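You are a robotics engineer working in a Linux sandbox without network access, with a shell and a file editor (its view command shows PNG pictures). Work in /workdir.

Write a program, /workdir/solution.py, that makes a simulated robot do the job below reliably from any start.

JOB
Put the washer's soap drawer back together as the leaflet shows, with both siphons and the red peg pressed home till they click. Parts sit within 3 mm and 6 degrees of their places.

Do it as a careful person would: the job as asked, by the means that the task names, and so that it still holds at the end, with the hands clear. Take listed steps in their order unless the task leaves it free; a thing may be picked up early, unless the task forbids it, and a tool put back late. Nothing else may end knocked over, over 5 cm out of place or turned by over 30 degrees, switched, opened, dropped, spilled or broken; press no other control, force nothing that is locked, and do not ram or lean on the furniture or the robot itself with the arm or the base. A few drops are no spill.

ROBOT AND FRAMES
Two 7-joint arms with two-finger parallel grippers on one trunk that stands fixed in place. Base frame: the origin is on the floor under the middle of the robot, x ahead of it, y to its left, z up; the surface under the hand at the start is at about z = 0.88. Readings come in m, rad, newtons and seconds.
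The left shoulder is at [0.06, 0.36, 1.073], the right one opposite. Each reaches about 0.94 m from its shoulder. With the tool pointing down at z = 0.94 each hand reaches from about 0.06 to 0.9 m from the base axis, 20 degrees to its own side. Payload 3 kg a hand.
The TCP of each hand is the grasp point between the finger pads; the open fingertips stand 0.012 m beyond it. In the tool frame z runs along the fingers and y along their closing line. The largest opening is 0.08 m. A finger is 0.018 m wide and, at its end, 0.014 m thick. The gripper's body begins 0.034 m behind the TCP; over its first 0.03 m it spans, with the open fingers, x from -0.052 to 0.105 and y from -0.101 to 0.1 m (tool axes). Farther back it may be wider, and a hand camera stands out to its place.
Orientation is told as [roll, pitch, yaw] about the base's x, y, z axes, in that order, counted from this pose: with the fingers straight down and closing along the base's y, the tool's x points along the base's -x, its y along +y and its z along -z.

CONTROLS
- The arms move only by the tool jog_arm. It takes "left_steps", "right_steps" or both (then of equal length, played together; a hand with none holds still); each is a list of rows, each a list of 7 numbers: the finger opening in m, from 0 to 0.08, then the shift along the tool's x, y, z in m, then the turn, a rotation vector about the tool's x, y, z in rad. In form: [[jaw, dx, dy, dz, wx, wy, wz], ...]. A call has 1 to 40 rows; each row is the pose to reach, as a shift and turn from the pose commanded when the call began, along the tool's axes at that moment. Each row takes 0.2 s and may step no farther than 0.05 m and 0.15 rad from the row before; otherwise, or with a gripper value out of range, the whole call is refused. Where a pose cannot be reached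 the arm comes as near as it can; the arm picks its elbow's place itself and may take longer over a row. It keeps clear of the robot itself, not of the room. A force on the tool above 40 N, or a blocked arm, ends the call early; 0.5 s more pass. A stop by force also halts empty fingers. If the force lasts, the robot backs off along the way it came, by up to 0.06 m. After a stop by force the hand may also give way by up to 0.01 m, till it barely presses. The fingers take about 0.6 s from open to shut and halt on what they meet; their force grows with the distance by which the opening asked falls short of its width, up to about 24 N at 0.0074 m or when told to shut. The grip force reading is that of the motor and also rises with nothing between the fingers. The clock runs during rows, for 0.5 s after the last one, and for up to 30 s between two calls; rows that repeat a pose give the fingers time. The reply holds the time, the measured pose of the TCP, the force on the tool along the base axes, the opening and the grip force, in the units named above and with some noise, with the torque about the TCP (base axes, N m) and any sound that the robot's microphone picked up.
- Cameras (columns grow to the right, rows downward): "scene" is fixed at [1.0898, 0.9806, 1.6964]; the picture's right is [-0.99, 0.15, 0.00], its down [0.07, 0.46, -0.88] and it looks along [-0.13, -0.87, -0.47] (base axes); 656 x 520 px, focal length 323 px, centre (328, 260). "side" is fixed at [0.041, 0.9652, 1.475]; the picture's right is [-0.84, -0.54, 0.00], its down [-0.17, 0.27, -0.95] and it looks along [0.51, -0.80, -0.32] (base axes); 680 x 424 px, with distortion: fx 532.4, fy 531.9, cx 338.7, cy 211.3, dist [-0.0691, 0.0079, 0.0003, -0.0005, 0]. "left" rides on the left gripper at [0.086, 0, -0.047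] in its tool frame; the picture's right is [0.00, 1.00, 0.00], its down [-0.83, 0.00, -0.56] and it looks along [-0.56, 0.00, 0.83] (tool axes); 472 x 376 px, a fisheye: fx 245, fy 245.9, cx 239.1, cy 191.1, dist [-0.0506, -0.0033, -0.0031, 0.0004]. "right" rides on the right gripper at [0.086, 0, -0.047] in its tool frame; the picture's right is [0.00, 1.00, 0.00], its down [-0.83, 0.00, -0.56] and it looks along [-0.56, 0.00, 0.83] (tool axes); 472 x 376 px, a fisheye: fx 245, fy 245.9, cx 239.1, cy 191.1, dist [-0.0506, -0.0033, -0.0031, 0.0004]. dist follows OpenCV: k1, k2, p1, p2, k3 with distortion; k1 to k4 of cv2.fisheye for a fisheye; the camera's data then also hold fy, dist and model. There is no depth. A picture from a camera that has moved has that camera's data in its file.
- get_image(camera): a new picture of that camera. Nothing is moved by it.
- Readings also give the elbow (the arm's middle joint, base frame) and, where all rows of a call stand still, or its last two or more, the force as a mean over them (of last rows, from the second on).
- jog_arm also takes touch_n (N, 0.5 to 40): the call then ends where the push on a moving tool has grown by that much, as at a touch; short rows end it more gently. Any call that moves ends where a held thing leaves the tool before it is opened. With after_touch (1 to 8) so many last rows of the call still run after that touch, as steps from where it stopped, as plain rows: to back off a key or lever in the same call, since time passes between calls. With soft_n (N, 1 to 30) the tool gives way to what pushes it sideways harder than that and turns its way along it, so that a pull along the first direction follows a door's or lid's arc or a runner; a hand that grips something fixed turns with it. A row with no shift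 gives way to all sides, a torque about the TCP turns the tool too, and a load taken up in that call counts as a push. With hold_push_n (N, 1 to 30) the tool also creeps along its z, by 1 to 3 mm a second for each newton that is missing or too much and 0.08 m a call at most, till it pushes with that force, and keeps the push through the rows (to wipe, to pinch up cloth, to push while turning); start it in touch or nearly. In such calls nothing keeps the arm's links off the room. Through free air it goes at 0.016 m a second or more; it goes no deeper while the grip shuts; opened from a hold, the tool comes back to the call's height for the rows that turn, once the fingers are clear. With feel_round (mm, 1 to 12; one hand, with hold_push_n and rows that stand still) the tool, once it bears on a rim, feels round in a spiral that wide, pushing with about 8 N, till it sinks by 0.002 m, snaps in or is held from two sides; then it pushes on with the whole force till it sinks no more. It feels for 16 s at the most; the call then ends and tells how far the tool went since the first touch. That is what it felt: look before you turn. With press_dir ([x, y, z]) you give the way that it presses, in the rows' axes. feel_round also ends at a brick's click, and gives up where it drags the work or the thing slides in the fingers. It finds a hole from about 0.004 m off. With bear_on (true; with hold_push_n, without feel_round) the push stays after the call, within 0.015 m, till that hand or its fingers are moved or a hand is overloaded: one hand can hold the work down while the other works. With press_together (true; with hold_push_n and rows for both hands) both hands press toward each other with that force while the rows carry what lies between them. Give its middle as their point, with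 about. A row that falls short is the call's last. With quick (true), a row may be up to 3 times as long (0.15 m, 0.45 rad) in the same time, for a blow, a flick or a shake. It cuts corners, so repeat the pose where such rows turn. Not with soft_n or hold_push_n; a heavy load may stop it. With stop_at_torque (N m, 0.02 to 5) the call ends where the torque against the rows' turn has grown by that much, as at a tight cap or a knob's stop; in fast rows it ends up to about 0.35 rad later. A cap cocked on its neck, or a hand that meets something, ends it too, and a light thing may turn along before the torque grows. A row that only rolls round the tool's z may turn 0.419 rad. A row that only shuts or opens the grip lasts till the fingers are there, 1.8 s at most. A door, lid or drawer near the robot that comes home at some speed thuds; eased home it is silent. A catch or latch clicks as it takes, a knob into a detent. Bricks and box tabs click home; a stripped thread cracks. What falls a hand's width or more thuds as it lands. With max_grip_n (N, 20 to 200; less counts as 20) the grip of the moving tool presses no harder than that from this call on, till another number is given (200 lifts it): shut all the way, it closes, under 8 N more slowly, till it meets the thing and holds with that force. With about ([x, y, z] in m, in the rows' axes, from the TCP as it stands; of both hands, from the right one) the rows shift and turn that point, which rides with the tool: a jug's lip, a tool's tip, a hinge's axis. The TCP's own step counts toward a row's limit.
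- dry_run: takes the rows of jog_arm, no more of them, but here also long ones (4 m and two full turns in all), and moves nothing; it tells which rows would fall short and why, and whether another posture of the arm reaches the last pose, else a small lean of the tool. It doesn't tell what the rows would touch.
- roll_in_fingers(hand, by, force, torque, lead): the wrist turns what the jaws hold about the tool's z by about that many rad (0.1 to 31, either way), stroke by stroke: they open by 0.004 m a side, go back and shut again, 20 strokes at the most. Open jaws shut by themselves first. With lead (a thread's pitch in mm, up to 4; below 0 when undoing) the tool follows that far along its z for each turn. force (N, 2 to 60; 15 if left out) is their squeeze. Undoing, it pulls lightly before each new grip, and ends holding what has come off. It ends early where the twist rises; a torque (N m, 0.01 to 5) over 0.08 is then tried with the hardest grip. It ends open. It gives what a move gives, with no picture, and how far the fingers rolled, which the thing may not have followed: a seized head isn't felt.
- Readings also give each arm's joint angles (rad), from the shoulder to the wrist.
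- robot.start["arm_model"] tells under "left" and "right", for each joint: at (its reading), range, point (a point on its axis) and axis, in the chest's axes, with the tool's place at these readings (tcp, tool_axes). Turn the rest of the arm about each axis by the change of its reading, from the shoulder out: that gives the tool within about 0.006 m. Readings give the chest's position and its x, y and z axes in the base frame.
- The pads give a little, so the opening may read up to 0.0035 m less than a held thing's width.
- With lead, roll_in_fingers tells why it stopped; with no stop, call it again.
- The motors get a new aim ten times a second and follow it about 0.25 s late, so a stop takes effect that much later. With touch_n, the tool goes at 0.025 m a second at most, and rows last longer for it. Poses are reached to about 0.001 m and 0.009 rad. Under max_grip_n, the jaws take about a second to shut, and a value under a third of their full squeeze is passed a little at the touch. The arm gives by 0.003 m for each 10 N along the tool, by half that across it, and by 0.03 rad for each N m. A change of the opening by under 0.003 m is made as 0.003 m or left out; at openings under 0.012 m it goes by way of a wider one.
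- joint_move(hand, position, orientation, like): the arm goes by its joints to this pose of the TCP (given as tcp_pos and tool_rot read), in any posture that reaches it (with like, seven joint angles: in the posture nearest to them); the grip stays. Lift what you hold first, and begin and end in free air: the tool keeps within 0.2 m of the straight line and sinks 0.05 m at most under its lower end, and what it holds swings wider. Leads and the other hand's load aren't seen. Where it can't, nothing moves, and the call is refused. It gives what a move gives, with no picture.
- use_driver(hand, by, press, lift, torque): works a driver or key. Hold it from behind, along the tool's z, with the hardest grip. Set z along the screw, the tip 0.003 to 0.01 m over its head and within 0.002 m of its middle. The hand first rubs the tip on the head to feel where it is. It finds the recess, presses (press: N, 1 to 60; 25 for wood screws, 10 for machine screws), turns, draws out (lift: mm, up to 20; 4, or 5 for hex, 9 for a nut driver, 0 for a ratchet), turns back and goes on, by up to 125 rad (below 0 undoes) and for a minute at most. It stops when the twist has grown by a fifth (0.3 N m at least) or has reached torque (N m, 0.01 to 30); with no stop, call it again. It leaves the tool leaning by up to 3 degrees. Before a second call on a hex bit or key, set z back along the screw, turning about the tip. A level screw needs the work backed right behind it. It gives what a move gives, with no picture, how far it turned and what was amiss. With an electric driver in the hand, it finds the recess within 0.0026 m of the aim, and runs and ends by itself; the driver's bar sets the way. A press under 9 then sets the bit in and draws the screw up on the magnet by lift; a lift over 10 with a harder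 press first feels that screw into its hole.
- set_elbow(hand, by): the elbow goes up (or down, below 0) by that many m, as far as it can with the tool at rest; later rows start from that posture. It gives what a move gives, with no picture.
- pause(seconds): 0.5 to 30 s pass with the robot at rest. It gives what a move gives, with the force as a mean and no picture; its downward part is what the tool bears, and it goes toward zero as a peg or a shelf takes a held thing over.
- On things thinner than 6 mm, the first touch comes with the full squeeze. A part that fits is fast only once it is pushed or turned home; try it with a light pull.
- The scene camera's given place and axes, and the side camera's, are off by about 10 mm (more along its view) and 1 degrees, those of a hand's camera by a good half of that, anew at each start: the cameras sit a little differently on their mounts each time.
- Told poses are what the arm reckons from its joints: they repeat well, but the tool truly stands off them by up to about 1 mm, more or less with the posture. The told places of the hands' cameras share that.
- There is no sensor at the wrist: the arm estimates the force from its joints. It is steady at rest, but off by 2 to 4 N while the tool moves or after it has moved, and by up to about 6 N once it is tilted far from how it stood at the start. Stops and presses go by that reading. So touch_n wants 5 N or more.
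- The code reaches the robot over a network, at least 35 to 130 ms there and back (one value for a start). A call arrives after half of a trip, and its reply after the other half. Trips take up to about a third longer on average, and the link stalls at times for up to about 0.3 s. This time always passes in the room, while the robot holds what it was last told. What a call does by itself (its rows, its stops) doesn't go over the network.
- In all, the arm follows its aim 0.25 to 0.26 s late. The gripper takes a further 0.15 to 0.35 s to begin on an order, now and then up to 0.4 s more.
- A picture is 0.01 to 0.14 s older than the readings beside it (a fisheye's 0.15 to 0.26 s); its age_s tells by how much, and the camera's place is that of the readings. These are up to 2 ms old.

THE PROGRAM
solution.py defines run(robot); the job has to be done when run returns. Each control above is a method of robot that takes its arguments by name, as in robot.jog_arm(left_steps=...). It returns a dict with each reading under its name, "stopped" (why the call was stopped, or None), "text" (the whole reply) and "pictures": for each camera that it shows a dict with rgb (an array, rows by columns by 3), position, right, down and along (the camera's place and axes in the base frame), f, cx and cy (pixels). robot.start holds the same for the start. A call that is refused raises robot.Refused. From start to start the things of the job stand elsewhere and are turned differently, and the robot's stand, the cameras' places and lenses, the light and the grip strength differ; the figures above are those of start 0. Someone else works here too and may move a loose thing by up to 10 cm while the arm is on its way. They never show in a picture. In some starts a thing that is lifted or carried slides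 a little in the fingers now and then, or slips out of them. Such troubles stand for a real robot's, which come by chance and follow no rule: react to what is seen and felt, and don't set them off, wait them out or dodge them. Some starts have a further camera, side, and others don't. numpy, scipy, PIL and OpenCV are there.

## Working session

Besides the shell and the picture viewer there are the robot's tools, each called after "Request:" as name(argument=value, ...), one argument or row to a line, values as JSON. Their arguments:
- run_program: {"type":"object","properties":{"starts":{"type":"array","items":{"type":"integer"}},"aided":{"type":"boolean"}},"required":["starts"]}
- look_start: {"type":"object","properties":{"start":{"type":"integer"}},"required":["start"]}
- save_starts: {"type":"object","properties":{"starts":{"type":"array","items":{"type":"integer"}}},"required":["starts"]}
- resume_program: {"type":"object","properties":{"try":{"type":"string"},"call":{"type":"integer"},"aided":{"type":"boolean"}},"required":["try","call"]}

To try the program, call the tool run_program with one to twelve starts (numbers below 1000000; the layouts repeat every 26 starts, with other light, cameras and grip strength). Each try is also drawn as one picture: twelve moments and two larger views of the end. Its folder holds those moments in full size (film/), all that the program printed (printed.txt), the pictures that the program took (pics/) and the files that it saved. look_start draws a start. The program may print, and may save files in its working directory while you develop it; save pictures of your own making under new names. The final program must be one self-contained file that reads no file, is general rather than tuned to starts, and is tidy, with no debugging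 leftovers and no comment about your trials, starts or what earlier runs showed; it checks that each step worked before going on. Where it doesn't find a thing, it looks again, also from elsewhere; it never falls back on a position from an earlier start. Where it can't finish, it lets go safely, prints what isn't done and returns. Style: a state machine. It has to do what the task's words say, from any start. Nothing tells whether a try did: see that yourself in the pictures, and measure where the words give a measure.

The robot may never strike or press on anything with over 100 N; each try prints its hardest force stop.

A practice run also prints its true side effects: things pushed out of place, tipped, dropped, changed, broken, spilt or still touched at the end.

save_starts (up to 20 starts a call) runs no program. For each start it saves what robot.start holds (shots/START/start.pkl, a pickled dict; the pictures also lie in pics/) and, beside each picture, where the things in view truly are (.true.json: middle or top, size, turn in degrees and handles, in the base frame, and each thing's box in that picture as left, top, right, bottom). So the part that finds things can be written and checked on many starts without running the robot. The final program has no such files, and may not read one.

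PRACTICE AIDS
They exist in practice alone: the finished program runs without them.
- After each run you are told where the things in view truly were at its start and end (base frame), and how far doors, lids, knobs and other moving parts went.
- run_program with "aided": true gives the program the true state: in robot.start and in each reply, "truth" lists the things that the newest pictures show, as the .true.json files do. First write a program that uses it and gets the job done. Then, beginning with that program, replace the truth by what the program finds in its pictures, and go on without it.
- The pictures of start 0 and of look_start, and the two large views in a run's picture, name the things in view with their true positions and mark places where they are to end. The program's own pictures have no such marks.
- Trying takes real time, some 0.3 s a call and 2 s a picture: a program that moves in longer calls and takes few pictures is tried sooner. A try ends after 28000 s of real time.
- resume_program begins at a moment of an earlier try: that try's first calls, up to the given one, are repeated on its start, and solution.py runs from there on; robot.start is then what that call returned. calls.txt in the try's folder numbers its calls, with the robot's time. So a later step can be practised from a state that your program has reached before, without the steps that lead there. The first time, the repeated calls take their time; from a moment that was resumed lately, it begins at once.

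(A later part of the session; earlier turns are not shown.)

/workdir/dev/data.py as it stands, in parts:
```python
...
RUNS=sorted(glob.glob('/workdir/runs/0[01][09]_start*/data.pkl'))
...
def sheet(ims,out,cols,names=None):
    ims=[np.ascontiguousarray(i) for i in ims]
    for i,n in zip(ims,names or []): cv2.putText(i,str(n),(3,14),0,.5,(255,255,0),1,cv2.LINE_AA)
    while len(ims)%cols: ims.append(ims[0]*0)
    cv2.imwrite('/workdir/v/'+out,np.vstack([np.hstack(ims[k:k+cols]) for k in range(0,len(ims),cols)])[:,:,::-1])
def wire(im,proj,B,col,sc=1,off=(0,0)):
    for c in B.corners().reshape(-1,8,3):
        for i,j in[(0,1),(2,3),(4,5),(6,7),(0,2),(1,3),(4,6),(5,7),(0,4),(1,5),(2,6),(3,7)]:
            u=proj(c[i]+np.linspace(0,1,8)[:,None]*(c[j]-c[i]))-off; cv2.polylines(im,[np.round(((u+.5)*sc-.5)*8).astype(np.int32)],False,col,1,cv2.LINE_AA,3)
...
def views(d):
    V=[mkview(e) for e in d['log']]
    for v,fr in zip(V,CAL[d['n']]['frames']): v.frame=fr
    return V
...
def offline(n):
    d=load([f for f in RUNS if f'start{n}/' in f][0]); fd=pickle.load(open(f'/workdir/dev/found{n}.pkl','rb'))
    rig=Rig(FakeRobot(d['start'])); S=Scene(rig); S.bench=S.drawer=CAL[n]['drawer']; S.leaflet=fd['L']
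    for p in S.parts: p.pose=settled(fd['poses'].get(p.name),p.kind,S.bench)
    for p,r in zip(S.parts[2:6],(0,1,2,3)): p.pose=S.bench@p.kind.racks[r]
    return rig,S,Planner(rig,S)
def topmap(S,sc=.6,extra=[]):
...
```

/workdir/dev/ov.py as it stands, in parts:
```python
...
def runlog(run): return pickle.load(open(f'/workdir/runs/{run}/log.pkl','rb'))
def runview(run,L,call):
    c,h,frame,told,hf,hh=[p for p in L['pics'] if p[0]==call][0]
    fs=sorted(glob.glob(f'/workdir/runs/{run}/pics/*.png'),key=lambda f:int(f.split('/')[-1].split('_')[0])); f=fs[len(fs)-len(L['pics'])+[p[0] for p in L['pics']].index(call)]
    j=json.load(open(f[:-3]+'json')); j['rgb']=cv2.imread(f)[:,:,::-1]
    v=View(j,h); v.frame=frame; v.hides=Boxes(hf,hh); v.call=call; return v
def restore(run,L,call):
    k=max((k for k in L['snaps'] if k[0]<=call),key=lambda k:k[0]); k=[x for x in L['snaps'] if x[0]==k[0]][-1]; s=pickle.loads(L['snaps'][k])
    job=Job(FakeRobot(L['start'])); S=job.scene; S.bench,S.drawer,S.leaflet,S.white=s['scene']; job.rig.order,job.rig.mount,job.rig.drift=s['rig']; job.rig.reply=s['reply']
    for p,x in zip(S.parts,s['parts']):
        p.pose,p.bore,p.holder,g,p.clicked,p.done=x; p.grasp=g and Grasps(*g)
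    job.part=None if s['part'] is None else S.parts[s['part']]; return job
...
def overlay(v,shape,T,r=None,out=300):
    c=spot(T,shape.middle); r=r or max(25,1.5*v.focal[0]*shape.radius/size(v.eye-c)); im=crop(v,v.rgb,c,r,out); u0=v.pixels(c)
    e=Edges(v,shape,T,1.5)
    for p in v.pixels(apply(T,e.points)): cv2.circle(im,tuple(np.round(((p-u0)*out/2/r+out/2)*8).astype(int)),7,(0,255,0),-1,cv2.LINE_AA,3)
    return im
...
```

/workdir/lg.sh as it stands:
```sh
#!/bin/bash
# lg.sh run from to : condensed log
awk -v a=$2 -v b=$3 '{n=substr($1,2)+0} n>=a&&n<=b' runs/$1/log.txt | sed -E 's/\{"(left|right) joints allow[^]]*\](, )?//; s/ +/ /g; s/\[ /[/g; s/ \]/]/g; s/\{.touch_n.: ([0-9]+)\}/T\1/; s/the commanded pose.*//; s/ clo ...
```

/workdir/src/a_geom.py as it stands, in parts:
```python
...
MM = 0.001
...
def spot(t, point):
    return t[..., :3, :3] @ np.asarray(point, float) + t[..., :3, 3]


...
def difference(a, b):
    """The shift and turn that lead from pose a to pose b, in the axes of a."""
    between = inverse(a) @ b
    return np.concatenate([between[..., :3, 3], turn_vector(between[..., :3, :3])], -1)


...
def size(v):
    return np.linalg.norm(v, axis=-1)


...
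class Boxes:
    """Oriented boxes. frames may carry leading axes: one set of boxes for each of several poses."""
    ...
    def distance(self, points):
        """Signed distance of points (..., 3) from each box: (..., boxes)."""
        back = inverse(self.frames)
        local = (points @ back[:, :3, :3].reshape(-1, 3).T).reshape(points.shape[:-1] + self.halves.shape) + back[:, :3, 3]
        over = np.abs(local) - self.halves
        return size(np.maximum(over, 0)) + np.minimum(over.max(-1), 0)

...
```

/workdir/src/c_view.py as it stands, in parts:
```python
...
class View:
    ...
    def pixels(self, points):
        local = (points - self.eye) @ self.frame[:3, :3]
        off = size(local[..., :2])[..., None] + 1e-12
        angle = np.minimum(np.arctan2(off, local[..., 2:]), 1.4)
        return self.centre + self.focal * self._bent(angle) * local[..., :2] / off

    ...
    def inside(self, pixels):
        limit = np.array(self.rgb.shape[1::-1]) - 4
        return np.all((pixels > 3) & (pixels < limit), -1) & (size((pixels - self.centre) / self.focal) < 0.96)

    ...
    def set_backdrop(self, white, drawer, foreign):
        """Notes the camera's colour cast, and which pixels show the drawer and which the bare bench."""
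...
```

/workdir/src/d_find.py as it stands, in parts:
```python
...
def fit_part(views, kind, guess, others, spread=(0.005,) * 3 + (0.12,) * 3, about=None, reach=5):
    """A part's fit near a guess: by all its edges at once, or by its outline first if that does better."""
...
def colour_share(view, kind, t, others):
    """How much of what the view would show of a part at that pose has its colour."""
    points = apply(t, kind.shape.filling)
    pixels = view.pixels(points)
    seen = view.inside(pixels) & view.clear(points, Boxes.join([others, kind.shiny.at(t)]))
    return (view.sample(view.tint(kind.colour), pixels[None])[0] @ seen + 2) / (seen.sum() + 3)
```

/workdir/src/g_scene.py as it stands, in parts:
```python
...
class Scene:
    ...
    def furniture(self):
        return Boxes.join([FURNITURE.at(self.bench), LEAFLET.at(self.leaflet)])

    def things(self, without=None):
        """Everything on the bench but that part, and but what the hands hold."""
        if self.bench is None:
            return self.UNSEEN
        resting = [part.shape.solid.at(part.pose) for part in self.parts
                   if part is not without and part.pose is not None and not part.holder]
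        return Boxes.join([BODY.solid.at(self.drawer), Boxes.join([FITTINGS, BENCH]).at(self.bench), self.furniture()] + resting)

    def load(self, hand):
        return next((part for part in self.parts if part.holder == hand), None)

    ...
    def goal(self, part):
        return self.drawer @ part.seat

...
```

View /workdir/v/a.png

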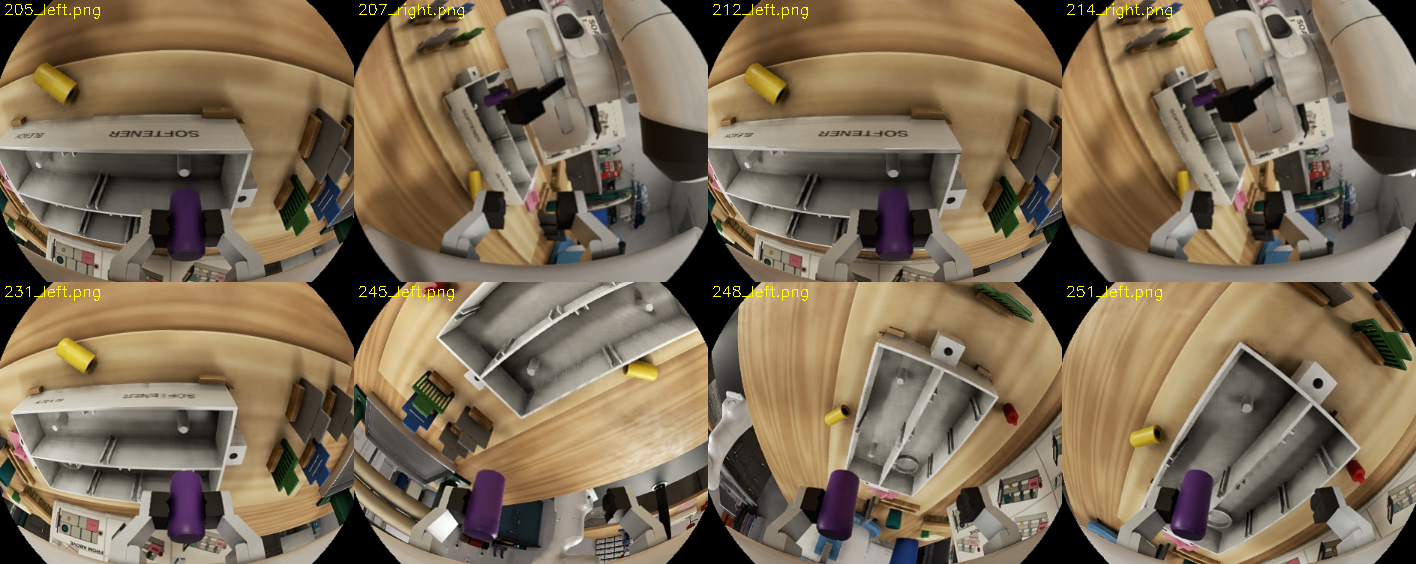

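```bash
cd /workdir && python - <<'E'
import cv2,numpy as np,glob
d='runs/012_start22/pics/'
ims=[cv2.resize(cv2.imread(d+f)[y:y+150,x:x+150],(450,450),interpolation=cv2.INTER_CUBIC) for f,x,y in [('185_left.png',170,226),('231_left.png',170,226),('248_left.png',90,226)]]
cv2.imwrite('v/a.png',np.hstack(ims))
E
./lg.sh 012_start22 361 470 "look|joint_move None|confirm|hold merit" | grep -vE "T8 F.*g(39|40|41)" | cut -c1-120 | head -50
```

```text
[361] search softener siphon merit 1.75 bore 1 err [-0.8 1.6 0.9] tilt 93/90 t1
[361] search bleach siphon merit 1.79 bore 3 err [-1.3 0.8 0.2] tilt 88/89 t1
[361] search fluff sieve merit 1.54 bore 0 err [-1.1 0.7 -0.1] tilt 1/0 t1
[361] search liquid gate merit 1.55 bore 0 err [-1 0.7 -0.3] tilt 0/0 t1
[361] search measuring beaker merit 1.52 bore 0 err [-1.2 0.4 0.6] tilt 1/0 t1
[361] search softener cover merit 1.67 bore 0 err [-1.6 0.7 -0.3] tilt 1/0 t1
[361] search release peg merit 1.51 bore 0 err [-1.1 0.6 1.2] tilt 178/180 t1
[361] search drawer front merit 1.38 bore 0 err [-2.1 0.7 -0.6] tilt 7/6 t1
[361] search first divider merit 1.58 bore 0 err [-1.1 0.8 -0.3] tilt 0/0 t1
[361] search second divider merit 1.55 bore 0 err [-1.1 0.7 -0.3] tilt 0/0 t1
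[361] STATE choose softener siphon
[361] STATE inspect bleach siphon
[369] search bleach siphon merit 1.68 bore 19 err [-1.6 0.8 0.1] tilt 89/89 t1
[369] STATE pick bleach siphon
[369] pick_plans 206 l c4.1 lean46 w19 at[6.1 1.6 32.4] t4
[372] jog l 1 [35 0 0 0] F [-0.9 -0.6 0.4] w35.0 g0 z411.2 
[378] jog l 8 [35 -0.1 2.1 37.6] T8 F [-2.1 -0.2 0] w35.0 g0 z28.5 
[381] jog l 4 [35 -0.1 -1.7 1.3] T8 F [-3.2 -0.7 -0.1] w35.0 g0 z26.4 
[382] jog l 8 [35 0.6 0.1 15.6] T8 F [-2.2 -0.5 -0.9] w35.0 g0 z16.1 
[383] jog l 1 [0 0 0 0] F [-3.1 0 -0.8] w17.8 g40 z16.2 
[385] jog l 6 [0 10.6 4.8 -11] T20 F [-2 -1.3 -0.4] w17.8 g40 z31.9 
[386] jog l 6 [0 29.1 13.2 -30.2] F [-3.5 0 -0.1] w17.8 g40 z76.4 
[387] jog l 1 [0 0.8 0.4 1.6] F [-3.5 0.2 -0.2] w17.8 g40 z76.3 
[387] STATE hold bleach siphon
[389] place_plans 1 l c1.1 lean45 w19 at[-0.2 -6.3 32.5] t0
[391] STATE insert bleach siphon
[391] watch_plans 31 r c1.9 lean17 t1
[403] jog l 14 [0 -1.8 -0.1 -0.5] F [-1.8 -1.7 1.4] w17.8 g40 z88.2 
[404] jog l 1 [0 0 0.1 -0.5] F [-2 -1.2 1.6] w17.8 g40 z89.1 
[409] jog l 5 [0 0.1 -0.8 1.2] F [-2.3 -2 1] w17.8 g40 z88.4 
[410] jog l 1 [0 0.4 -0.6 -0.1] F [-2.3 -1.6 1.8] w17.8 g40 z87.2 
[415] jog l 4 [0 -1.8 1 0.1] F [-1.3 -1.7 1.4] w17.8 g40 z89.4 
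[416] jog l 1 [0 0.8 -0.4 0.3] F [-1.5 -1.6 1.8] w17.8 g40 z87.9 
[421] jog l 8 [0 -17.9 0.4 -16] F [-2.2 -2.4 1] w17.8 g40 z88.1 
[427] jog l 9 [0 0.8 -0.2 -0] F [-2.1 -1.5 1] w17.8 g39 z88.8 
[432] jog l 1 [0 0.7 -0.1 -0.3] F [-1.9 -1.3 0.8] w17.8 g40 z88.8 
[436] jog l 1 [27 0 0 0] F [-2.3 0.1 0.1] w26.8 g0 z49.7 
[438] jog l 14 [27 0 0 -55] F [-3 -1.6 0.5] w26.8 g0 z91.5 
[438] STATE press bleach siphon
[438] press_plans 143 r c0.1 lean0 t1
[441] jog r 1 [0 0 0 0] F [-0.8 -0.1 0.9] w0.0 g32 z194.6 
[446] jog r 14 [0 -0.5 -1 41.1] T8 F [-0.6 -1 0.2] w0.0 g32 z69.4 
[447] jog r 1 [0 -0.5 -0.5 0.4] T8 F [-1 0.1 0.9] w0.0 g30 z69.0 
[448] jog r 5 [0 0 0 5] F [-0.7 -0.9 1.5] w0.0 g32 z63.7 
[449] jog r 5 [0 0 0 5] F [-1.3 -1.3 1.6] w0.0 g31 z59.0 
[450] jog r 5 [0 0 0 5] F [-1.7 -2.5 7.2] w0.0 g31 z57.2 
[451] jog r 5 [0 0 0 5] F [-2.3 -3.4 14.3] w0.0 g31 z56.9 
[452] jog r 5 [0 0 0 5] F [-8.3 -6.2 22.4] w0.0 g31 z56.1 {'heard': 'snap'}
[453] jog r 2 [0 0 0 2] F [-9.5 -7 26.1] w0.0 g31 z56.1 
[454] jog r 1 [0 0 0 1] F [-10.1 -7.4 28] w0.0 g31 z56.1 
```

View /workdir/v/a.png

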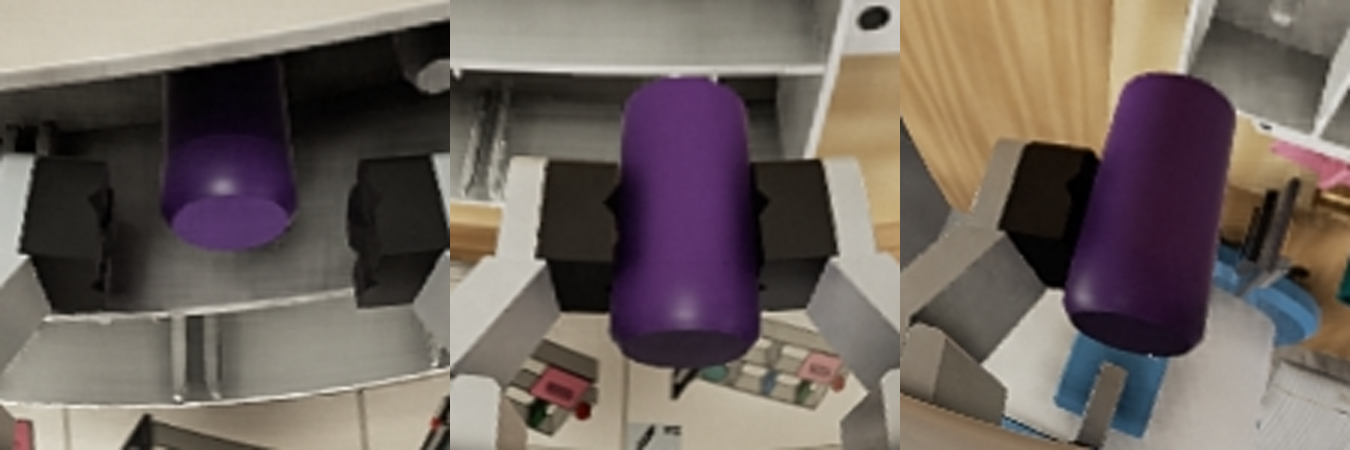

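```bash
cd /workdir && cat > dev/lay.py <<'E'
import json,glob,numpy as np,math
def truth(n):
    T={}
    for f in sorted(glob.glob(f'/workdir/shots/{n}/pics/*.true.json')):
        for t in json.load(open(f))['things']:
            k=t['name'] if t['name']!='divider' else 'divider%s'%t['centre']; T[k]=t
    return T
if __name__=='__main__':
  for n in range(26):
    T=truth(n); b=T['dispenser body']; a=math.radians(b['yaw']); R=np.array([[math.cos(a),-math.sin(a)],[math.sin(a),math.cos(a)]]); o=np.array(b['centre'][:2])+R@(0.0077,0)
    s=f"{n:2d} D({o[0]:.2f},{o[1]:.2f},{b['yaw']:.0f})"
    for k,c in (('softener siphon','pu'),('bleach siphon','ye'),('measuring beaker','bk'),('softener cover','cv'),('release peg','pg'),('drawer front','fr')):
        if k not in T: s+=f' {c} ?'; continue
        t=T[k]; p=R.T@(np.array(t['centre'][:2])-o)*1e3; s+=f" {c}({p[0]:.0f},{p[1]:.0f},{t['centre'][2]*1e3-889:.0f}|{(t['yaw']-b['yaw']+180)%360-180:.0f},{t['tilt']})"
    print(s)
E
python dev/lay.py
```

```text
 0 D(0.66,0.00,-90) pu(13,108,9|43,90) ye(-229,-9,9|115,90) bk(186,76,27|-19,0) cv(105,110,13|0,0) pg(-90,115,17|0,180) fr(253,80,32|0,0)
 1 D(0.66,-0.05,-90) pu(-345,33,0|44,90) ye(-174,7,9|-34,90) bk(260,4,27|44,0) cv(105,110,13|0,0) pg(-90,115,17|0,180) fr(181,91,32|167,0)
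 2 D(0.66,0.00,-90) pu(-33,-118,6|-78,112) ye(12,110,9|155,90) bk(199,77,27|-92,0) cv(105,110,13|0,0) pg(-90,115,17|0,180) fr(253,80,32|0,0)
 3 D(0.66,0.00,-90) pu(-347,72,0|-130,90) ye(122,132,9|-22,90) bk(183,-16,27|96,0) cv(179,64,13|-145,0) pg(-90,115,17|0,180) fr(345,13,4|-19,86)
 4 D(0.70,-0.05,-90) pu(-292,57,9|86,89) ye(-361,72,0|-149,90) bk(205,135,27|24,0) cv(105,110,13|0,0) pg(-90,115,17|0,180) fr(332,78,4|-1,90)
 5 D(0.70,-0.10,-90) pu(-297,72,9|11,90) ye(-200,115,19|0,0) bk(48,107,27|-43,0) cv(181,117,13|-166,0) pg(-90,115,17|0,180) fr(274,1,32|59,0)
 6 D(0.66,0.00,-90) pu(-169,-5,9|-28,90) ye(-162,49,9|88,90) bk(215,-50,27|0,0) cv(179,124,13|74,0) pg(-90,115,17|0,180) fr(229,27,32|67,0)
 7 D(0.70,-0.05,-90) pu(-167,8,9|-175,90) ye(-295,25,9|-85,90) bk(215,-50,27|0,0) cv(44,112,13|-93,0) pg(-90,115,17|0,180) fr(236,12,32|-102,0)
 8 D(0.66,0.00,-90) pu(-38,89,9|-106,90) ye(-32,190,0|-76,90) bk(204,138,27|-93,0) cv(105,110,13|0,0) pg(-90,115,17|0,180) fr(269,37,32|175,0)
 9 D(0.66,0.00,-90) pu(-166,4,9|-77,90) ye(-28,120,9|-53,90) bk(166,52,27|-68,0) cv(37,119,13|12,0) pg(-90,115,17|0,180) fr(346,22,4|-16,86)
10 D(0.70,-0.05,-90) pu(-287,-29,9|-108,90) ye(3,158,9|127,90) bk(5,-164,11|174,87) cv(194,29,13|-99,0) pg(-90,115,17|0,180) fr(291,14,32|3,0)
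11 D(0.66,-0.15,-90) pu(-260,115,19|0,0) ye(-21,106,9|93,90) bk(287,44,27|-121,0) cv(105,110,13|0,0) pg(-90,115,17|0,180) fr(207,70,32|167,0)
12 D(0.66,-0.05,-90) pu(-292,-67,9|-77,90) ye(-200,115,19|0,0) bk(201,10,27|94,0) cv(171,129,13|-154,0) pg(-90,115,17|0,180) fr(253,80,32|0,0)
13 D(0.66,0.00,-90) pu(9,123,9|98,90) ye(-200,115,19|0,0) bk(188,118,27|-169,0) cv(105,110,13|0,0) pg(-90,115,17|0,180) fr(225,12,32|-74,0)
14 D(0.60,-0.15,-90) pu(-260,115,19|0,0) ye(20,158,9|103,90) bk(215,-50,27|0,0) cv(183,110,13|-52,0) pg(-90,115,17|0,180) fr(269,1,32|88,0)
15 D(0.70,-0.05,-90) pu(-314,-79,5|143,73) ye(32,97,9|18,90) bk(156,-20,27|-94,0) cv(105,110,13|0,0) pg(-90,115,17|0,180) fr(253,80,32|0,0)
16 D(0.70,-0.15,-90) pu(-293,-4,9|174,90) ye(51,115,9|-80,90) bk(352,116,11|-92,87) cv(105,110,13|0,0) pg(-90,115,17|0,180) fr(244,-25,32|85,0)
17 D(0.66,-0.10,-90) pu(25,135,9|1,89) ye(-288,-15,9|-20,90) bk(203,-41,27|106,0) cv(139,113,13|105,0) pg(-90,115,17|0,180) fr(286,30,32|99,0)
18 D(0.66,0.00,-90) pu(-314,13,5|141,73) ye(-158,14,9|-16,89) bk(250,-35,27|-83,0) cv(64,107,13|-91,0) pg(-90,115,17|0,180) fr(253,80,32|0,0)
19 D(0.66,-0.15,-90) pu(-297,35,9|11,90) ye(-305,-14,8|-146,120) bk(20,118,27|-58,0) cv(189,35,13|75,0) pg(-90,115,17|0,180) fr(253,80,32|0,0)
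20 D(0.70,-0.05,-90) pu(-300,-8,9|144,90) ye(114,90,9|-111,90) bk(175,-9,27|-30,0) cv(179,118,13|10,0) pg(-90,115,17|0,180) fr(295,67,32|145,0)Traceback (most recent call last):
  File "/workdir/dev/lay.py", line 10, in <module>
    T=truth(n); b=T['dispenser body']; a=math.radians(b['yaw']); R=np.array([[math.cos(a),-math.sin(a)],[math.sin(a),math.cos(a)]]); o=np.array(b['centre'][:2])+R@(0.0077,0)
                  ~^^^^^^^^^^^^^^^^^^
KeyError: 'dispenser body'
```

```bash
cd /workdir && sed -i "s/T=truth(n); b=T\['dispenser body'\];/T=truth(n); b=T.get('dispenser body') or dict(centre=[0,0,0],yaw=0);/" dev/lay.py && python dev/lay.py | tail -5; cat > dev/maps.py <<'E'
exec(open('/workdir/dev/data.py').read())
ns=list(map(int,sys.argv[1:])); ims=[]
for n in ns:
    rig,S,PL=offline(n); ims.append(topmap(S,.55)); print(n,S.bench[:2,3],math.degrees(math.atan2(S.bench[1,0],S.bench[0,0])).__round__(),difference(S.bench,S.leaflet)[[0,1,5]].round(3))
sheet(ims,'a.png',3,ns)
E
python dev/maps.py 1 3 8 10 21 25
```

```text
21 D(0.01,0.00,0) pu(624,-28,9|20,90) ye(622,-200,19|90,0) bk(747,233,27|-71,0) cv(640,185,13|36,0) pg(622,-90,17|90,180) fr(675,301,32|99,0)
22 D(0.66,0.00,-90) pu(-287,-42,9|-3,90) ye(25,-98,9|54,89) bk(296,88,27|-151,0) cv(185,27,13|168,0) pg(-90,115,17|0,180) fr(313,15,31|90,6)
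23 D(0.70,0.05,-90) pu(-228,25,9|-97,90) ye(-298,47,9|-166,90) bk(191,-11,27|-25,0) cv(177,130,13|-155,0) pg(-90,115,17|0,180) fr(253,80,32|0,0)
24 D(0.70,-0.10,-90) pu(-289,9,9|-64,90) ye(-15,-157,0|86,90) bk(298,115,27|-43,0) cv(105,110,13|0,0) pg(-90,115,17|0,180) fr(186,64,32|162,0)
25 D(0.70,0.00,-90) pu(-167,-2,9|32,90) ye(-305,7,7|-146,116) bk(98,119,27|72,0) cv(180,126,13|-123,0) pg(-90,115,17|0,180) fr(253,80,32|0,0)
1 [ 0.66 -0.05] -90 [ 0.03  0.29 -0.05]
3 [ 0.65 -0.  ] -90 [0.01 0.28 0.01]
8 [0.65 0.  ] -90 [ 0.01  0.28 -0.02]
10 [ 0.7  -0.05] -90 [ 0.01  0.28 -0.03]
21 [0.75 0.  ] 90 [ 0.01  0.29 -0.07]
25 [ 0.71 -0.  ] -90 [0.03 0.28 0.07]
```

View /workdir/v/a.png

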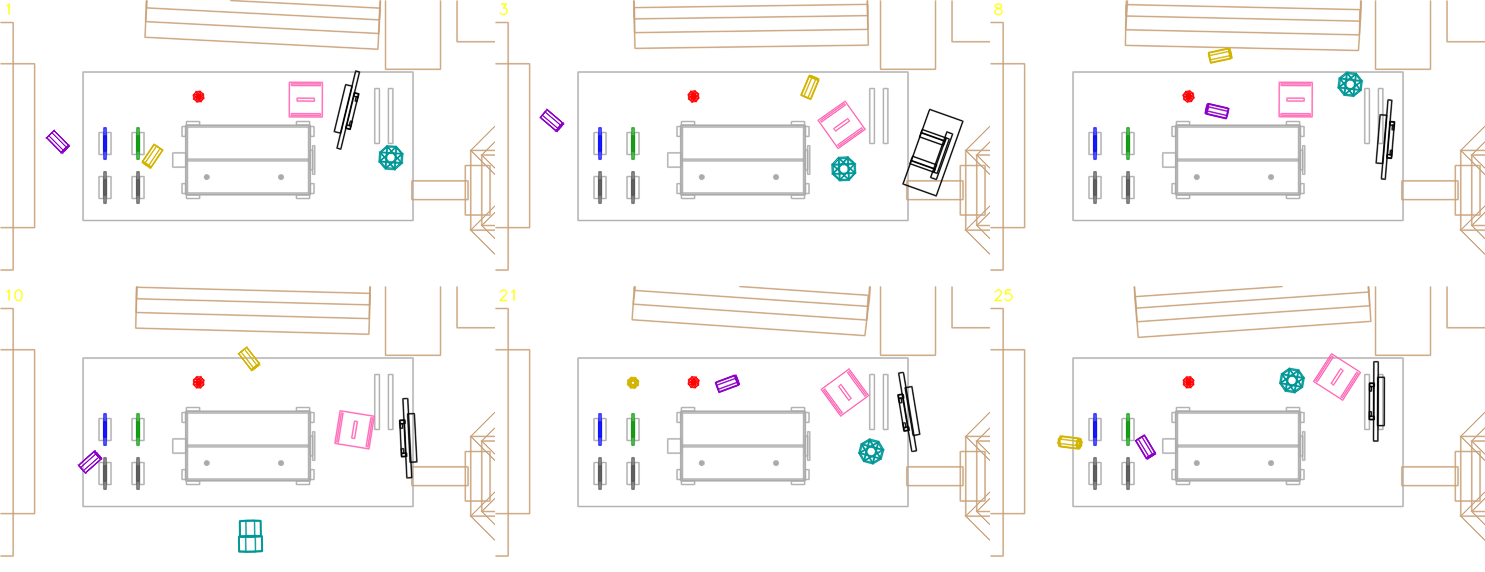

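```bash
cd /workdir/dev && cat diag.py; python diag.py 3:9 9:9 10:9 8:1 21:0
```

```text
exec(open('data.py').read())
def named(S,part):
    out=[(p.kind.colour,p.shape.solid.at(p.pose)) for p in S.parts if p is not part and p.pose is not None]
    out+=[('body',BODY.solid.at(S.drawer)),('fit',FITTINGS.at(S.bench)),('bench',BENCH.at(S.bench)),('leaflet',LEAFLET.at(S.leaflet))]
    F=FURNITURE.at(S.bench); out+=[(f'furn{k}',Boxes(F.frames[k:k+1],F.halves[k:k+1])) for k in range(len(F.halves))]
    return out
def why(S,part,boxes,need):
    return [(n,[int(k) for k in range(len(boxes.halves)) if Boxes(boxes.frames[...,k:k+1,:,:],boxes.halves[k:k+1]).gap(B).min()<need],round(float(boxes.gap(B).min())*1e3,1)) for n,B in named(S,part) if boxes.gap(B).min()<need]
def diag_pick(n,idx):
    rig,S,PL=offline(n)
    for p in S.parts[:idx]: p.pose=S.goal(p)
    part=S.parts[idx]; G,index=PL.spun(part.kind,part.kind.grasps); T=part.pose@G.tools; keep=lean(T)<1.02; G=G[keep]; T=T[keep]
    lines=np.stack([backed(T,b) for b in (APPROACH,30*MM,12*MM,0)]+[raised(T,u) for u in (20*MM,40*MM,LIFT)],1)
    g=least_gap(G.hands(2.5*MM),lines,S.things(part),-1); firm=G.costs<UNSURE
    print(n,part.name,'grasps',len(g),'free firm',((g>.7*MM)&firm).sum(),'free loose',((g>.7*MM)&~firm).sum())
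    o=np.argsort(-g+~firm)[:3]
    for k in o:
        print('  gap %.1f lean %.0f w%.0f'%(g[k]*1e3,math.acos(1-lean(T[k]))/DEG,G.widths[k]*1e3),why(S,part,G[k].hands(2.5*MM).at(lines[k]),.7*MM))
    ok=np.nonzero(g>.7*MM)[0]
    for h in HANDS:
        if not len(ok): break
        arm=rig.arms[h]; q,v=arm.postures_for(lines[ok,0],4); i=np.nonzero(v)[0]
        if not v.any(): print('  ',h,'no IK'); continue
        path,th=arm.follow(lines[ok][i][:,[0,1,3,5,6]],q[v])
        if not th.any(): print('  ',h,'no follow'); continue
        lg=Space(arm,None,S.things(part)).limb_gap(path[th]).min(1); b=lg.argmax()
        print('  ',h,'ik',v.any(1).sum(),'follow',th.sum(),'limbgap %.1f'%(lg.max()*1e3),why(S,part,arm.boxes(path[th][b]),7*MM))
if __name__=='__main__':
    for a in sys.argv[1:]: diag_pick(*map(int,a.split(':')))
3 drawer front grasps 466 free firm 0 free loose 0
  gap -2.7 lean 18 w66 [('furn9', [11], -2.7)]
  gap -7.2 lean 30 w64 [('furn3', [6], -7.2), ('furn7', [6, 7, 8], -5.3)]
  gap -7.2 lean 30 w64 [('furn3', [6], -7.2), ('furn7', [6, 7, 8], -5.3)]
9 drawer front grasps 484 free firm 0 free loose 0
  gap -1.6 lean 15 w64 [('furn7', [7, 8], -1.6)]
  gap -1.6 lean 15 w64 [('furn7', [7, 8], -1.6)]
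  gap -2.1 lean 15 w64 [('furn3', [6], -0.7), ('furn7', [6, 7, 8], -2.1)]
10 drawer front grasps 565 free firm 20 free loose 0
  gap 12.0 lean 15 w7 []
  gap 12.0 lean 30 w7 []
  gap 12.0 lean 30 w7 []
   left no IK
   right ik 13 follow 52 limbgap 1.3 []
8 bleach siphon grasps 6904 free firm 0 free loose 0
  gap -6.8 lean 15 w39 [('body', [12], -0.9), ('leaflet', [1, 6, 7, 9], -6.8)]
  gap -8.2 lean 15 w39 [('body', [12], -0.9), ('bench', [0], 0.6), ('leaflet', [1, 6, 7, 9], -8.2)]
  gap -9.6 lean 44 w39 [('red', [6, 7], -9.6), ('bench', [1], 0.2)]
21 softener siphon grasps 7362 free firm 26 free loose 74
  gap 5.9 lean 1 w39 []
  gap 5.9 lean 1 w39 []
  gap 5.6 lean 1 w19 []
   left ik 90 follow 354 limbgap -2.1 [('leaflet', [2, 3, 5], -11.2)]
   right ik 98 follow 386 limbgap -0.4 [('leaflet', [2], -1.4)]
```

```bash
cd /workdir/dev && cat > fw.py <<'E'
"""fw.py n x,y,z(mm, bench frame) count: survey pictures nearest to a point with the furniture's wire frame"""
exec(open('/workdir/dev/data.py').read())
n=int(sys.argv[1]); d=load([f for f in RUNS if f'start{n}/' in f][0]); V=views(d); rig,S,PL=offline(n); P=spot(S.bench,np.array(eval(sys.argv[2]))*MM)
V=[v for v in V if v.inside(v.pixels(P))]; V.sort(key=lambda v:size(v.pixels(P)-v.centre)+300*size(v.eye-P)); ims=[]
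for v in V[:int(sys.argv[3])]:
    im=cv2.resize(v.rgb,None,fx=1.5,fy=1.5,interpolation=cv2.INTER_CUBIC); F=S.furniture(); keep=F.distance(P[None])[0]<.25
    wire(im,v.pixels,Boxes(F.frames[keep],F.halves[keep]),(255,0,255),1.5); ims.append(im[:,:])
sheet(ims,'a.png',2)
E
python fw.py 3 "(380,0,80)" 4
```

```text
(no output)
```

View /workdir/v/a.png

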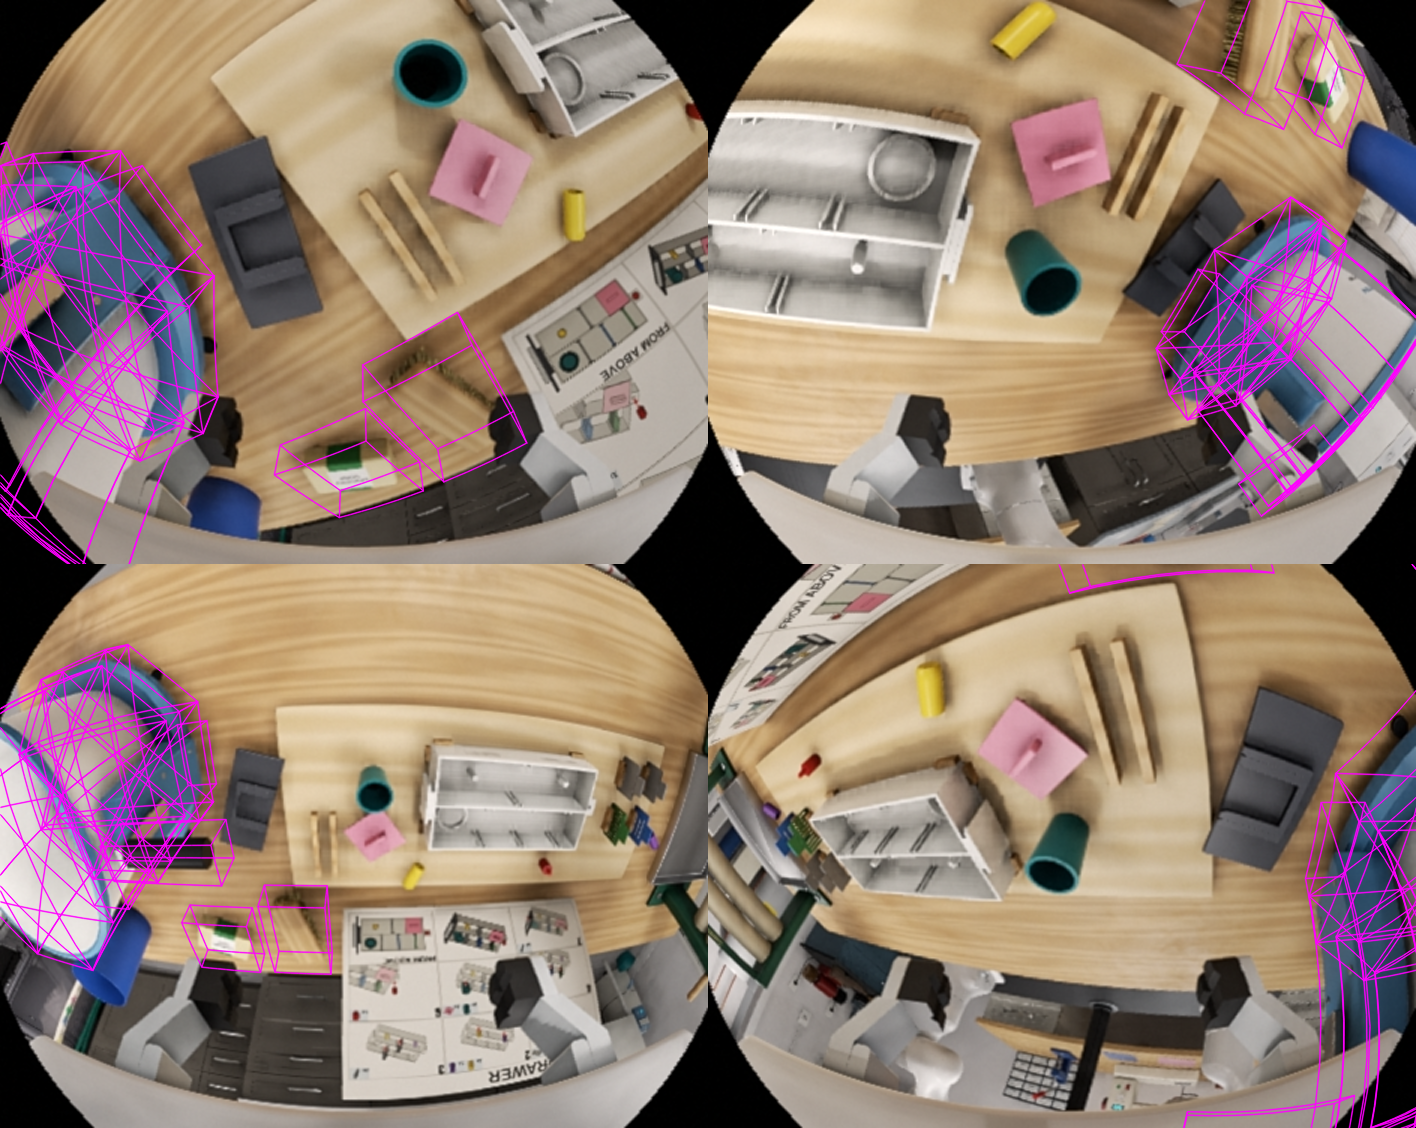

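```bash
cd /workdir && cat > dev/seat.py <<'E'
exec(open('/workdir/dev/ov.py').read().split("if __name__")[0])
ims=[];names=[]
for run in ('012_start5','012_start19','012_start10','012_start25'):
    L=runlog(run)
    for e in L['ev']:
        if e['kind']=='seated':
            job=restore(run,L,e['call']-1); S=job.scene; part=[p for p in S.parts if p.name==e['name']][0]; V=[]
            for c,h,fr in e['views']:
                v=runview(run,L,c); v.set_backdrop(S.white[h],S.drawer,S.furniture()); V.append(v)
            others=S.things(part); f=fit_part(V,part.kind,S.goal(part),others,(2*MM,)*3+(.04,)*3,reach=4)
            print(run[4:],e['call'],e['name'][:8],'n',f.count,'s%.2f'%f.support,['%.2f'%colour_share(v,part.kind,f.pose,others) for v in V],np.round(difference(S.goal(part),f.pose)[:3]*1e3,1))
            if 'divider' in e['name'] and len(ims)<10:
                for v in V: ims.append(overlay(v,part.shape,f.pose)); names.append(f'{run[9:]} {v.call}')
sheet(ims,'a.png',5,names)
E
python dev/seat.py
```

```text
start5 214 softener n 132 s0.69 ['0.87', '0.95'] [0.3 0.1 1. ]
start5 291 bleach s n 85 s0.87 ['0.93', '0.91'] [ 0.6 -0.1  0.6]
start5 365 first di n 213 s0.74 ['0.01', '0.31'] [ 0.2 -0.6  1. ]
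start5 609 second d n 219 s0.78 ['0.32', '0.58'] [0.4 0.5 0.4]
start5 670 fluff si n 199 s0.74 ['0.80', '0.55'] [0.3 1.8 1.3]
start5 728 liquid g n 230 s0.71 ['0.94', '0.85'] [0.2 0.3 1.2]
start5 781 measurin n 259 s0.81 ['0.64', '0.59'] [ 0.9 -0.8  1.1]
start5 895 softener n 386 s0.85 ['0.99', '0.99'] [ 0.2 -0.1 -0.8]
start5 1008 release  n 105 s0.81 ['0.99', '0.85'] [ 0.   0.4 -2.1]
start5 1070 drawer f n 433 s0.65 ['0.73', '0.85'] [-2.3  1.5  0.4]
start19 181 softener n 129 s0.91 ['0.97', '0.96'] [ 0.1 -0.2  0.6]
start19 294 bleach s n 79 s0.92 ['0.95', '0.95'] [0.4 0.3 0.7]
start19 355 first di n 183 s0.79 ['0.04', '0.05'] [ 0.2 -0.2  0.9]
start19 368 first di n 412 s0.69 ['0.02', '0.61', '0.40', '0.02'] [ 0.1 -0.9  1. ]
start19 426 second d n 205 s0.75 ['0.02', '0.02'] [0.  1.  0.3]
start19 440 second d n 465 s0.69 ['0.51', '0.58', '0.01', '0.48'] [-0.   0.6  0.5]
start19 650 fluff si n 225 s0.77 ['0.69', '0.82'] [-0.1  0.7  0.9]
start19 721 liquid g n 191 s0.80 ['0.81', '0.87'] [-0.1  1.5  0.8]
start19 825 measurin n 247 s0.90 ['0.46', '0.66'] [-0.3  0.6  1.1]
start19 888 softener n 343 s0.79 ['0.92', '0.99'] [ 0.  -0.   0.5]
start19 1136 drawer f n 462 s0.56 ['0.86', '0.72'] [-3.1 -0.  -0.2]
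start10 257 first di n 200 s0.69 ['0.61', '0.23'] [-0.1 -1.   1.8]
start10 319 second d n 182 s0.63 ['0.50', '0.13'] [ 0.1 -1.4 -1. ]
start10 333 second d n 431 s0.64 ['0.07', '0.64', '0.49', '0.72'] [0.3 1.  0.8]
start10 638 fluff si n 209 s0.78 ['0.43', '0.74'] [0.6 0.5 1.1]
start10 828 liquid g n 156 s0.81 ['0.69', '0.72'] [-0.9 -2.3 -0.8]
start10 963 measurin n 245 s0.79 ['0.81', '0.82'] [-2.1  1.3  3. ]
start10 988 measurin n 248 s0.60 ['0.45', '0.84'] [-1.1  0.8  2.9]
start10 1013 measurin n 246 s0.74 ['0.71', '0.68'] [0.9 0.1 1.9]
start10 1106 softener n 340 s0.87 ['0.99', '0.95'] [-0.5 -1.1 -0.1]
start25 247 softener n 128 s0.73 ['0.98', '0.98'] [-0.2  0.   0.8]
start25 347 bleach s n 83 s0.84 ['0.94', '0.93'] [0.  0.4 0.9]
start25 406 first di n 191 s0.76 ['0.02', '0.64'] [-0.  -1.6  1. ]
start25 474 second d n 239 s0.68 ['0.53', '0.79'] [0.3 0.6 0.6]
start25 533 fluff si n 264 s0.77 ['0.82', '0.64'] [-0.1  0.4  0.8]
start25 597 liquid g n 194 s0.88 ['0.92', '0.99'] [ 0.4 -1.4  0.9]
start25 656 measurin n 246 s0.48 ['0.85', '0.56'] [-0.3 -2.1  1. ]
start25 679 measurin n 259 s0.85 ['0.63', '0.60'] [-0.1  0.6  2.5]
start25 760 softener n 366 s0.78 ['0.99', '0.99'] [ 0.4 -0.2 -0.4]
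start25 994 drawer f n 438 s0.71 ['0.59', '0.65'] [-0.6  0.2  0. ]
```

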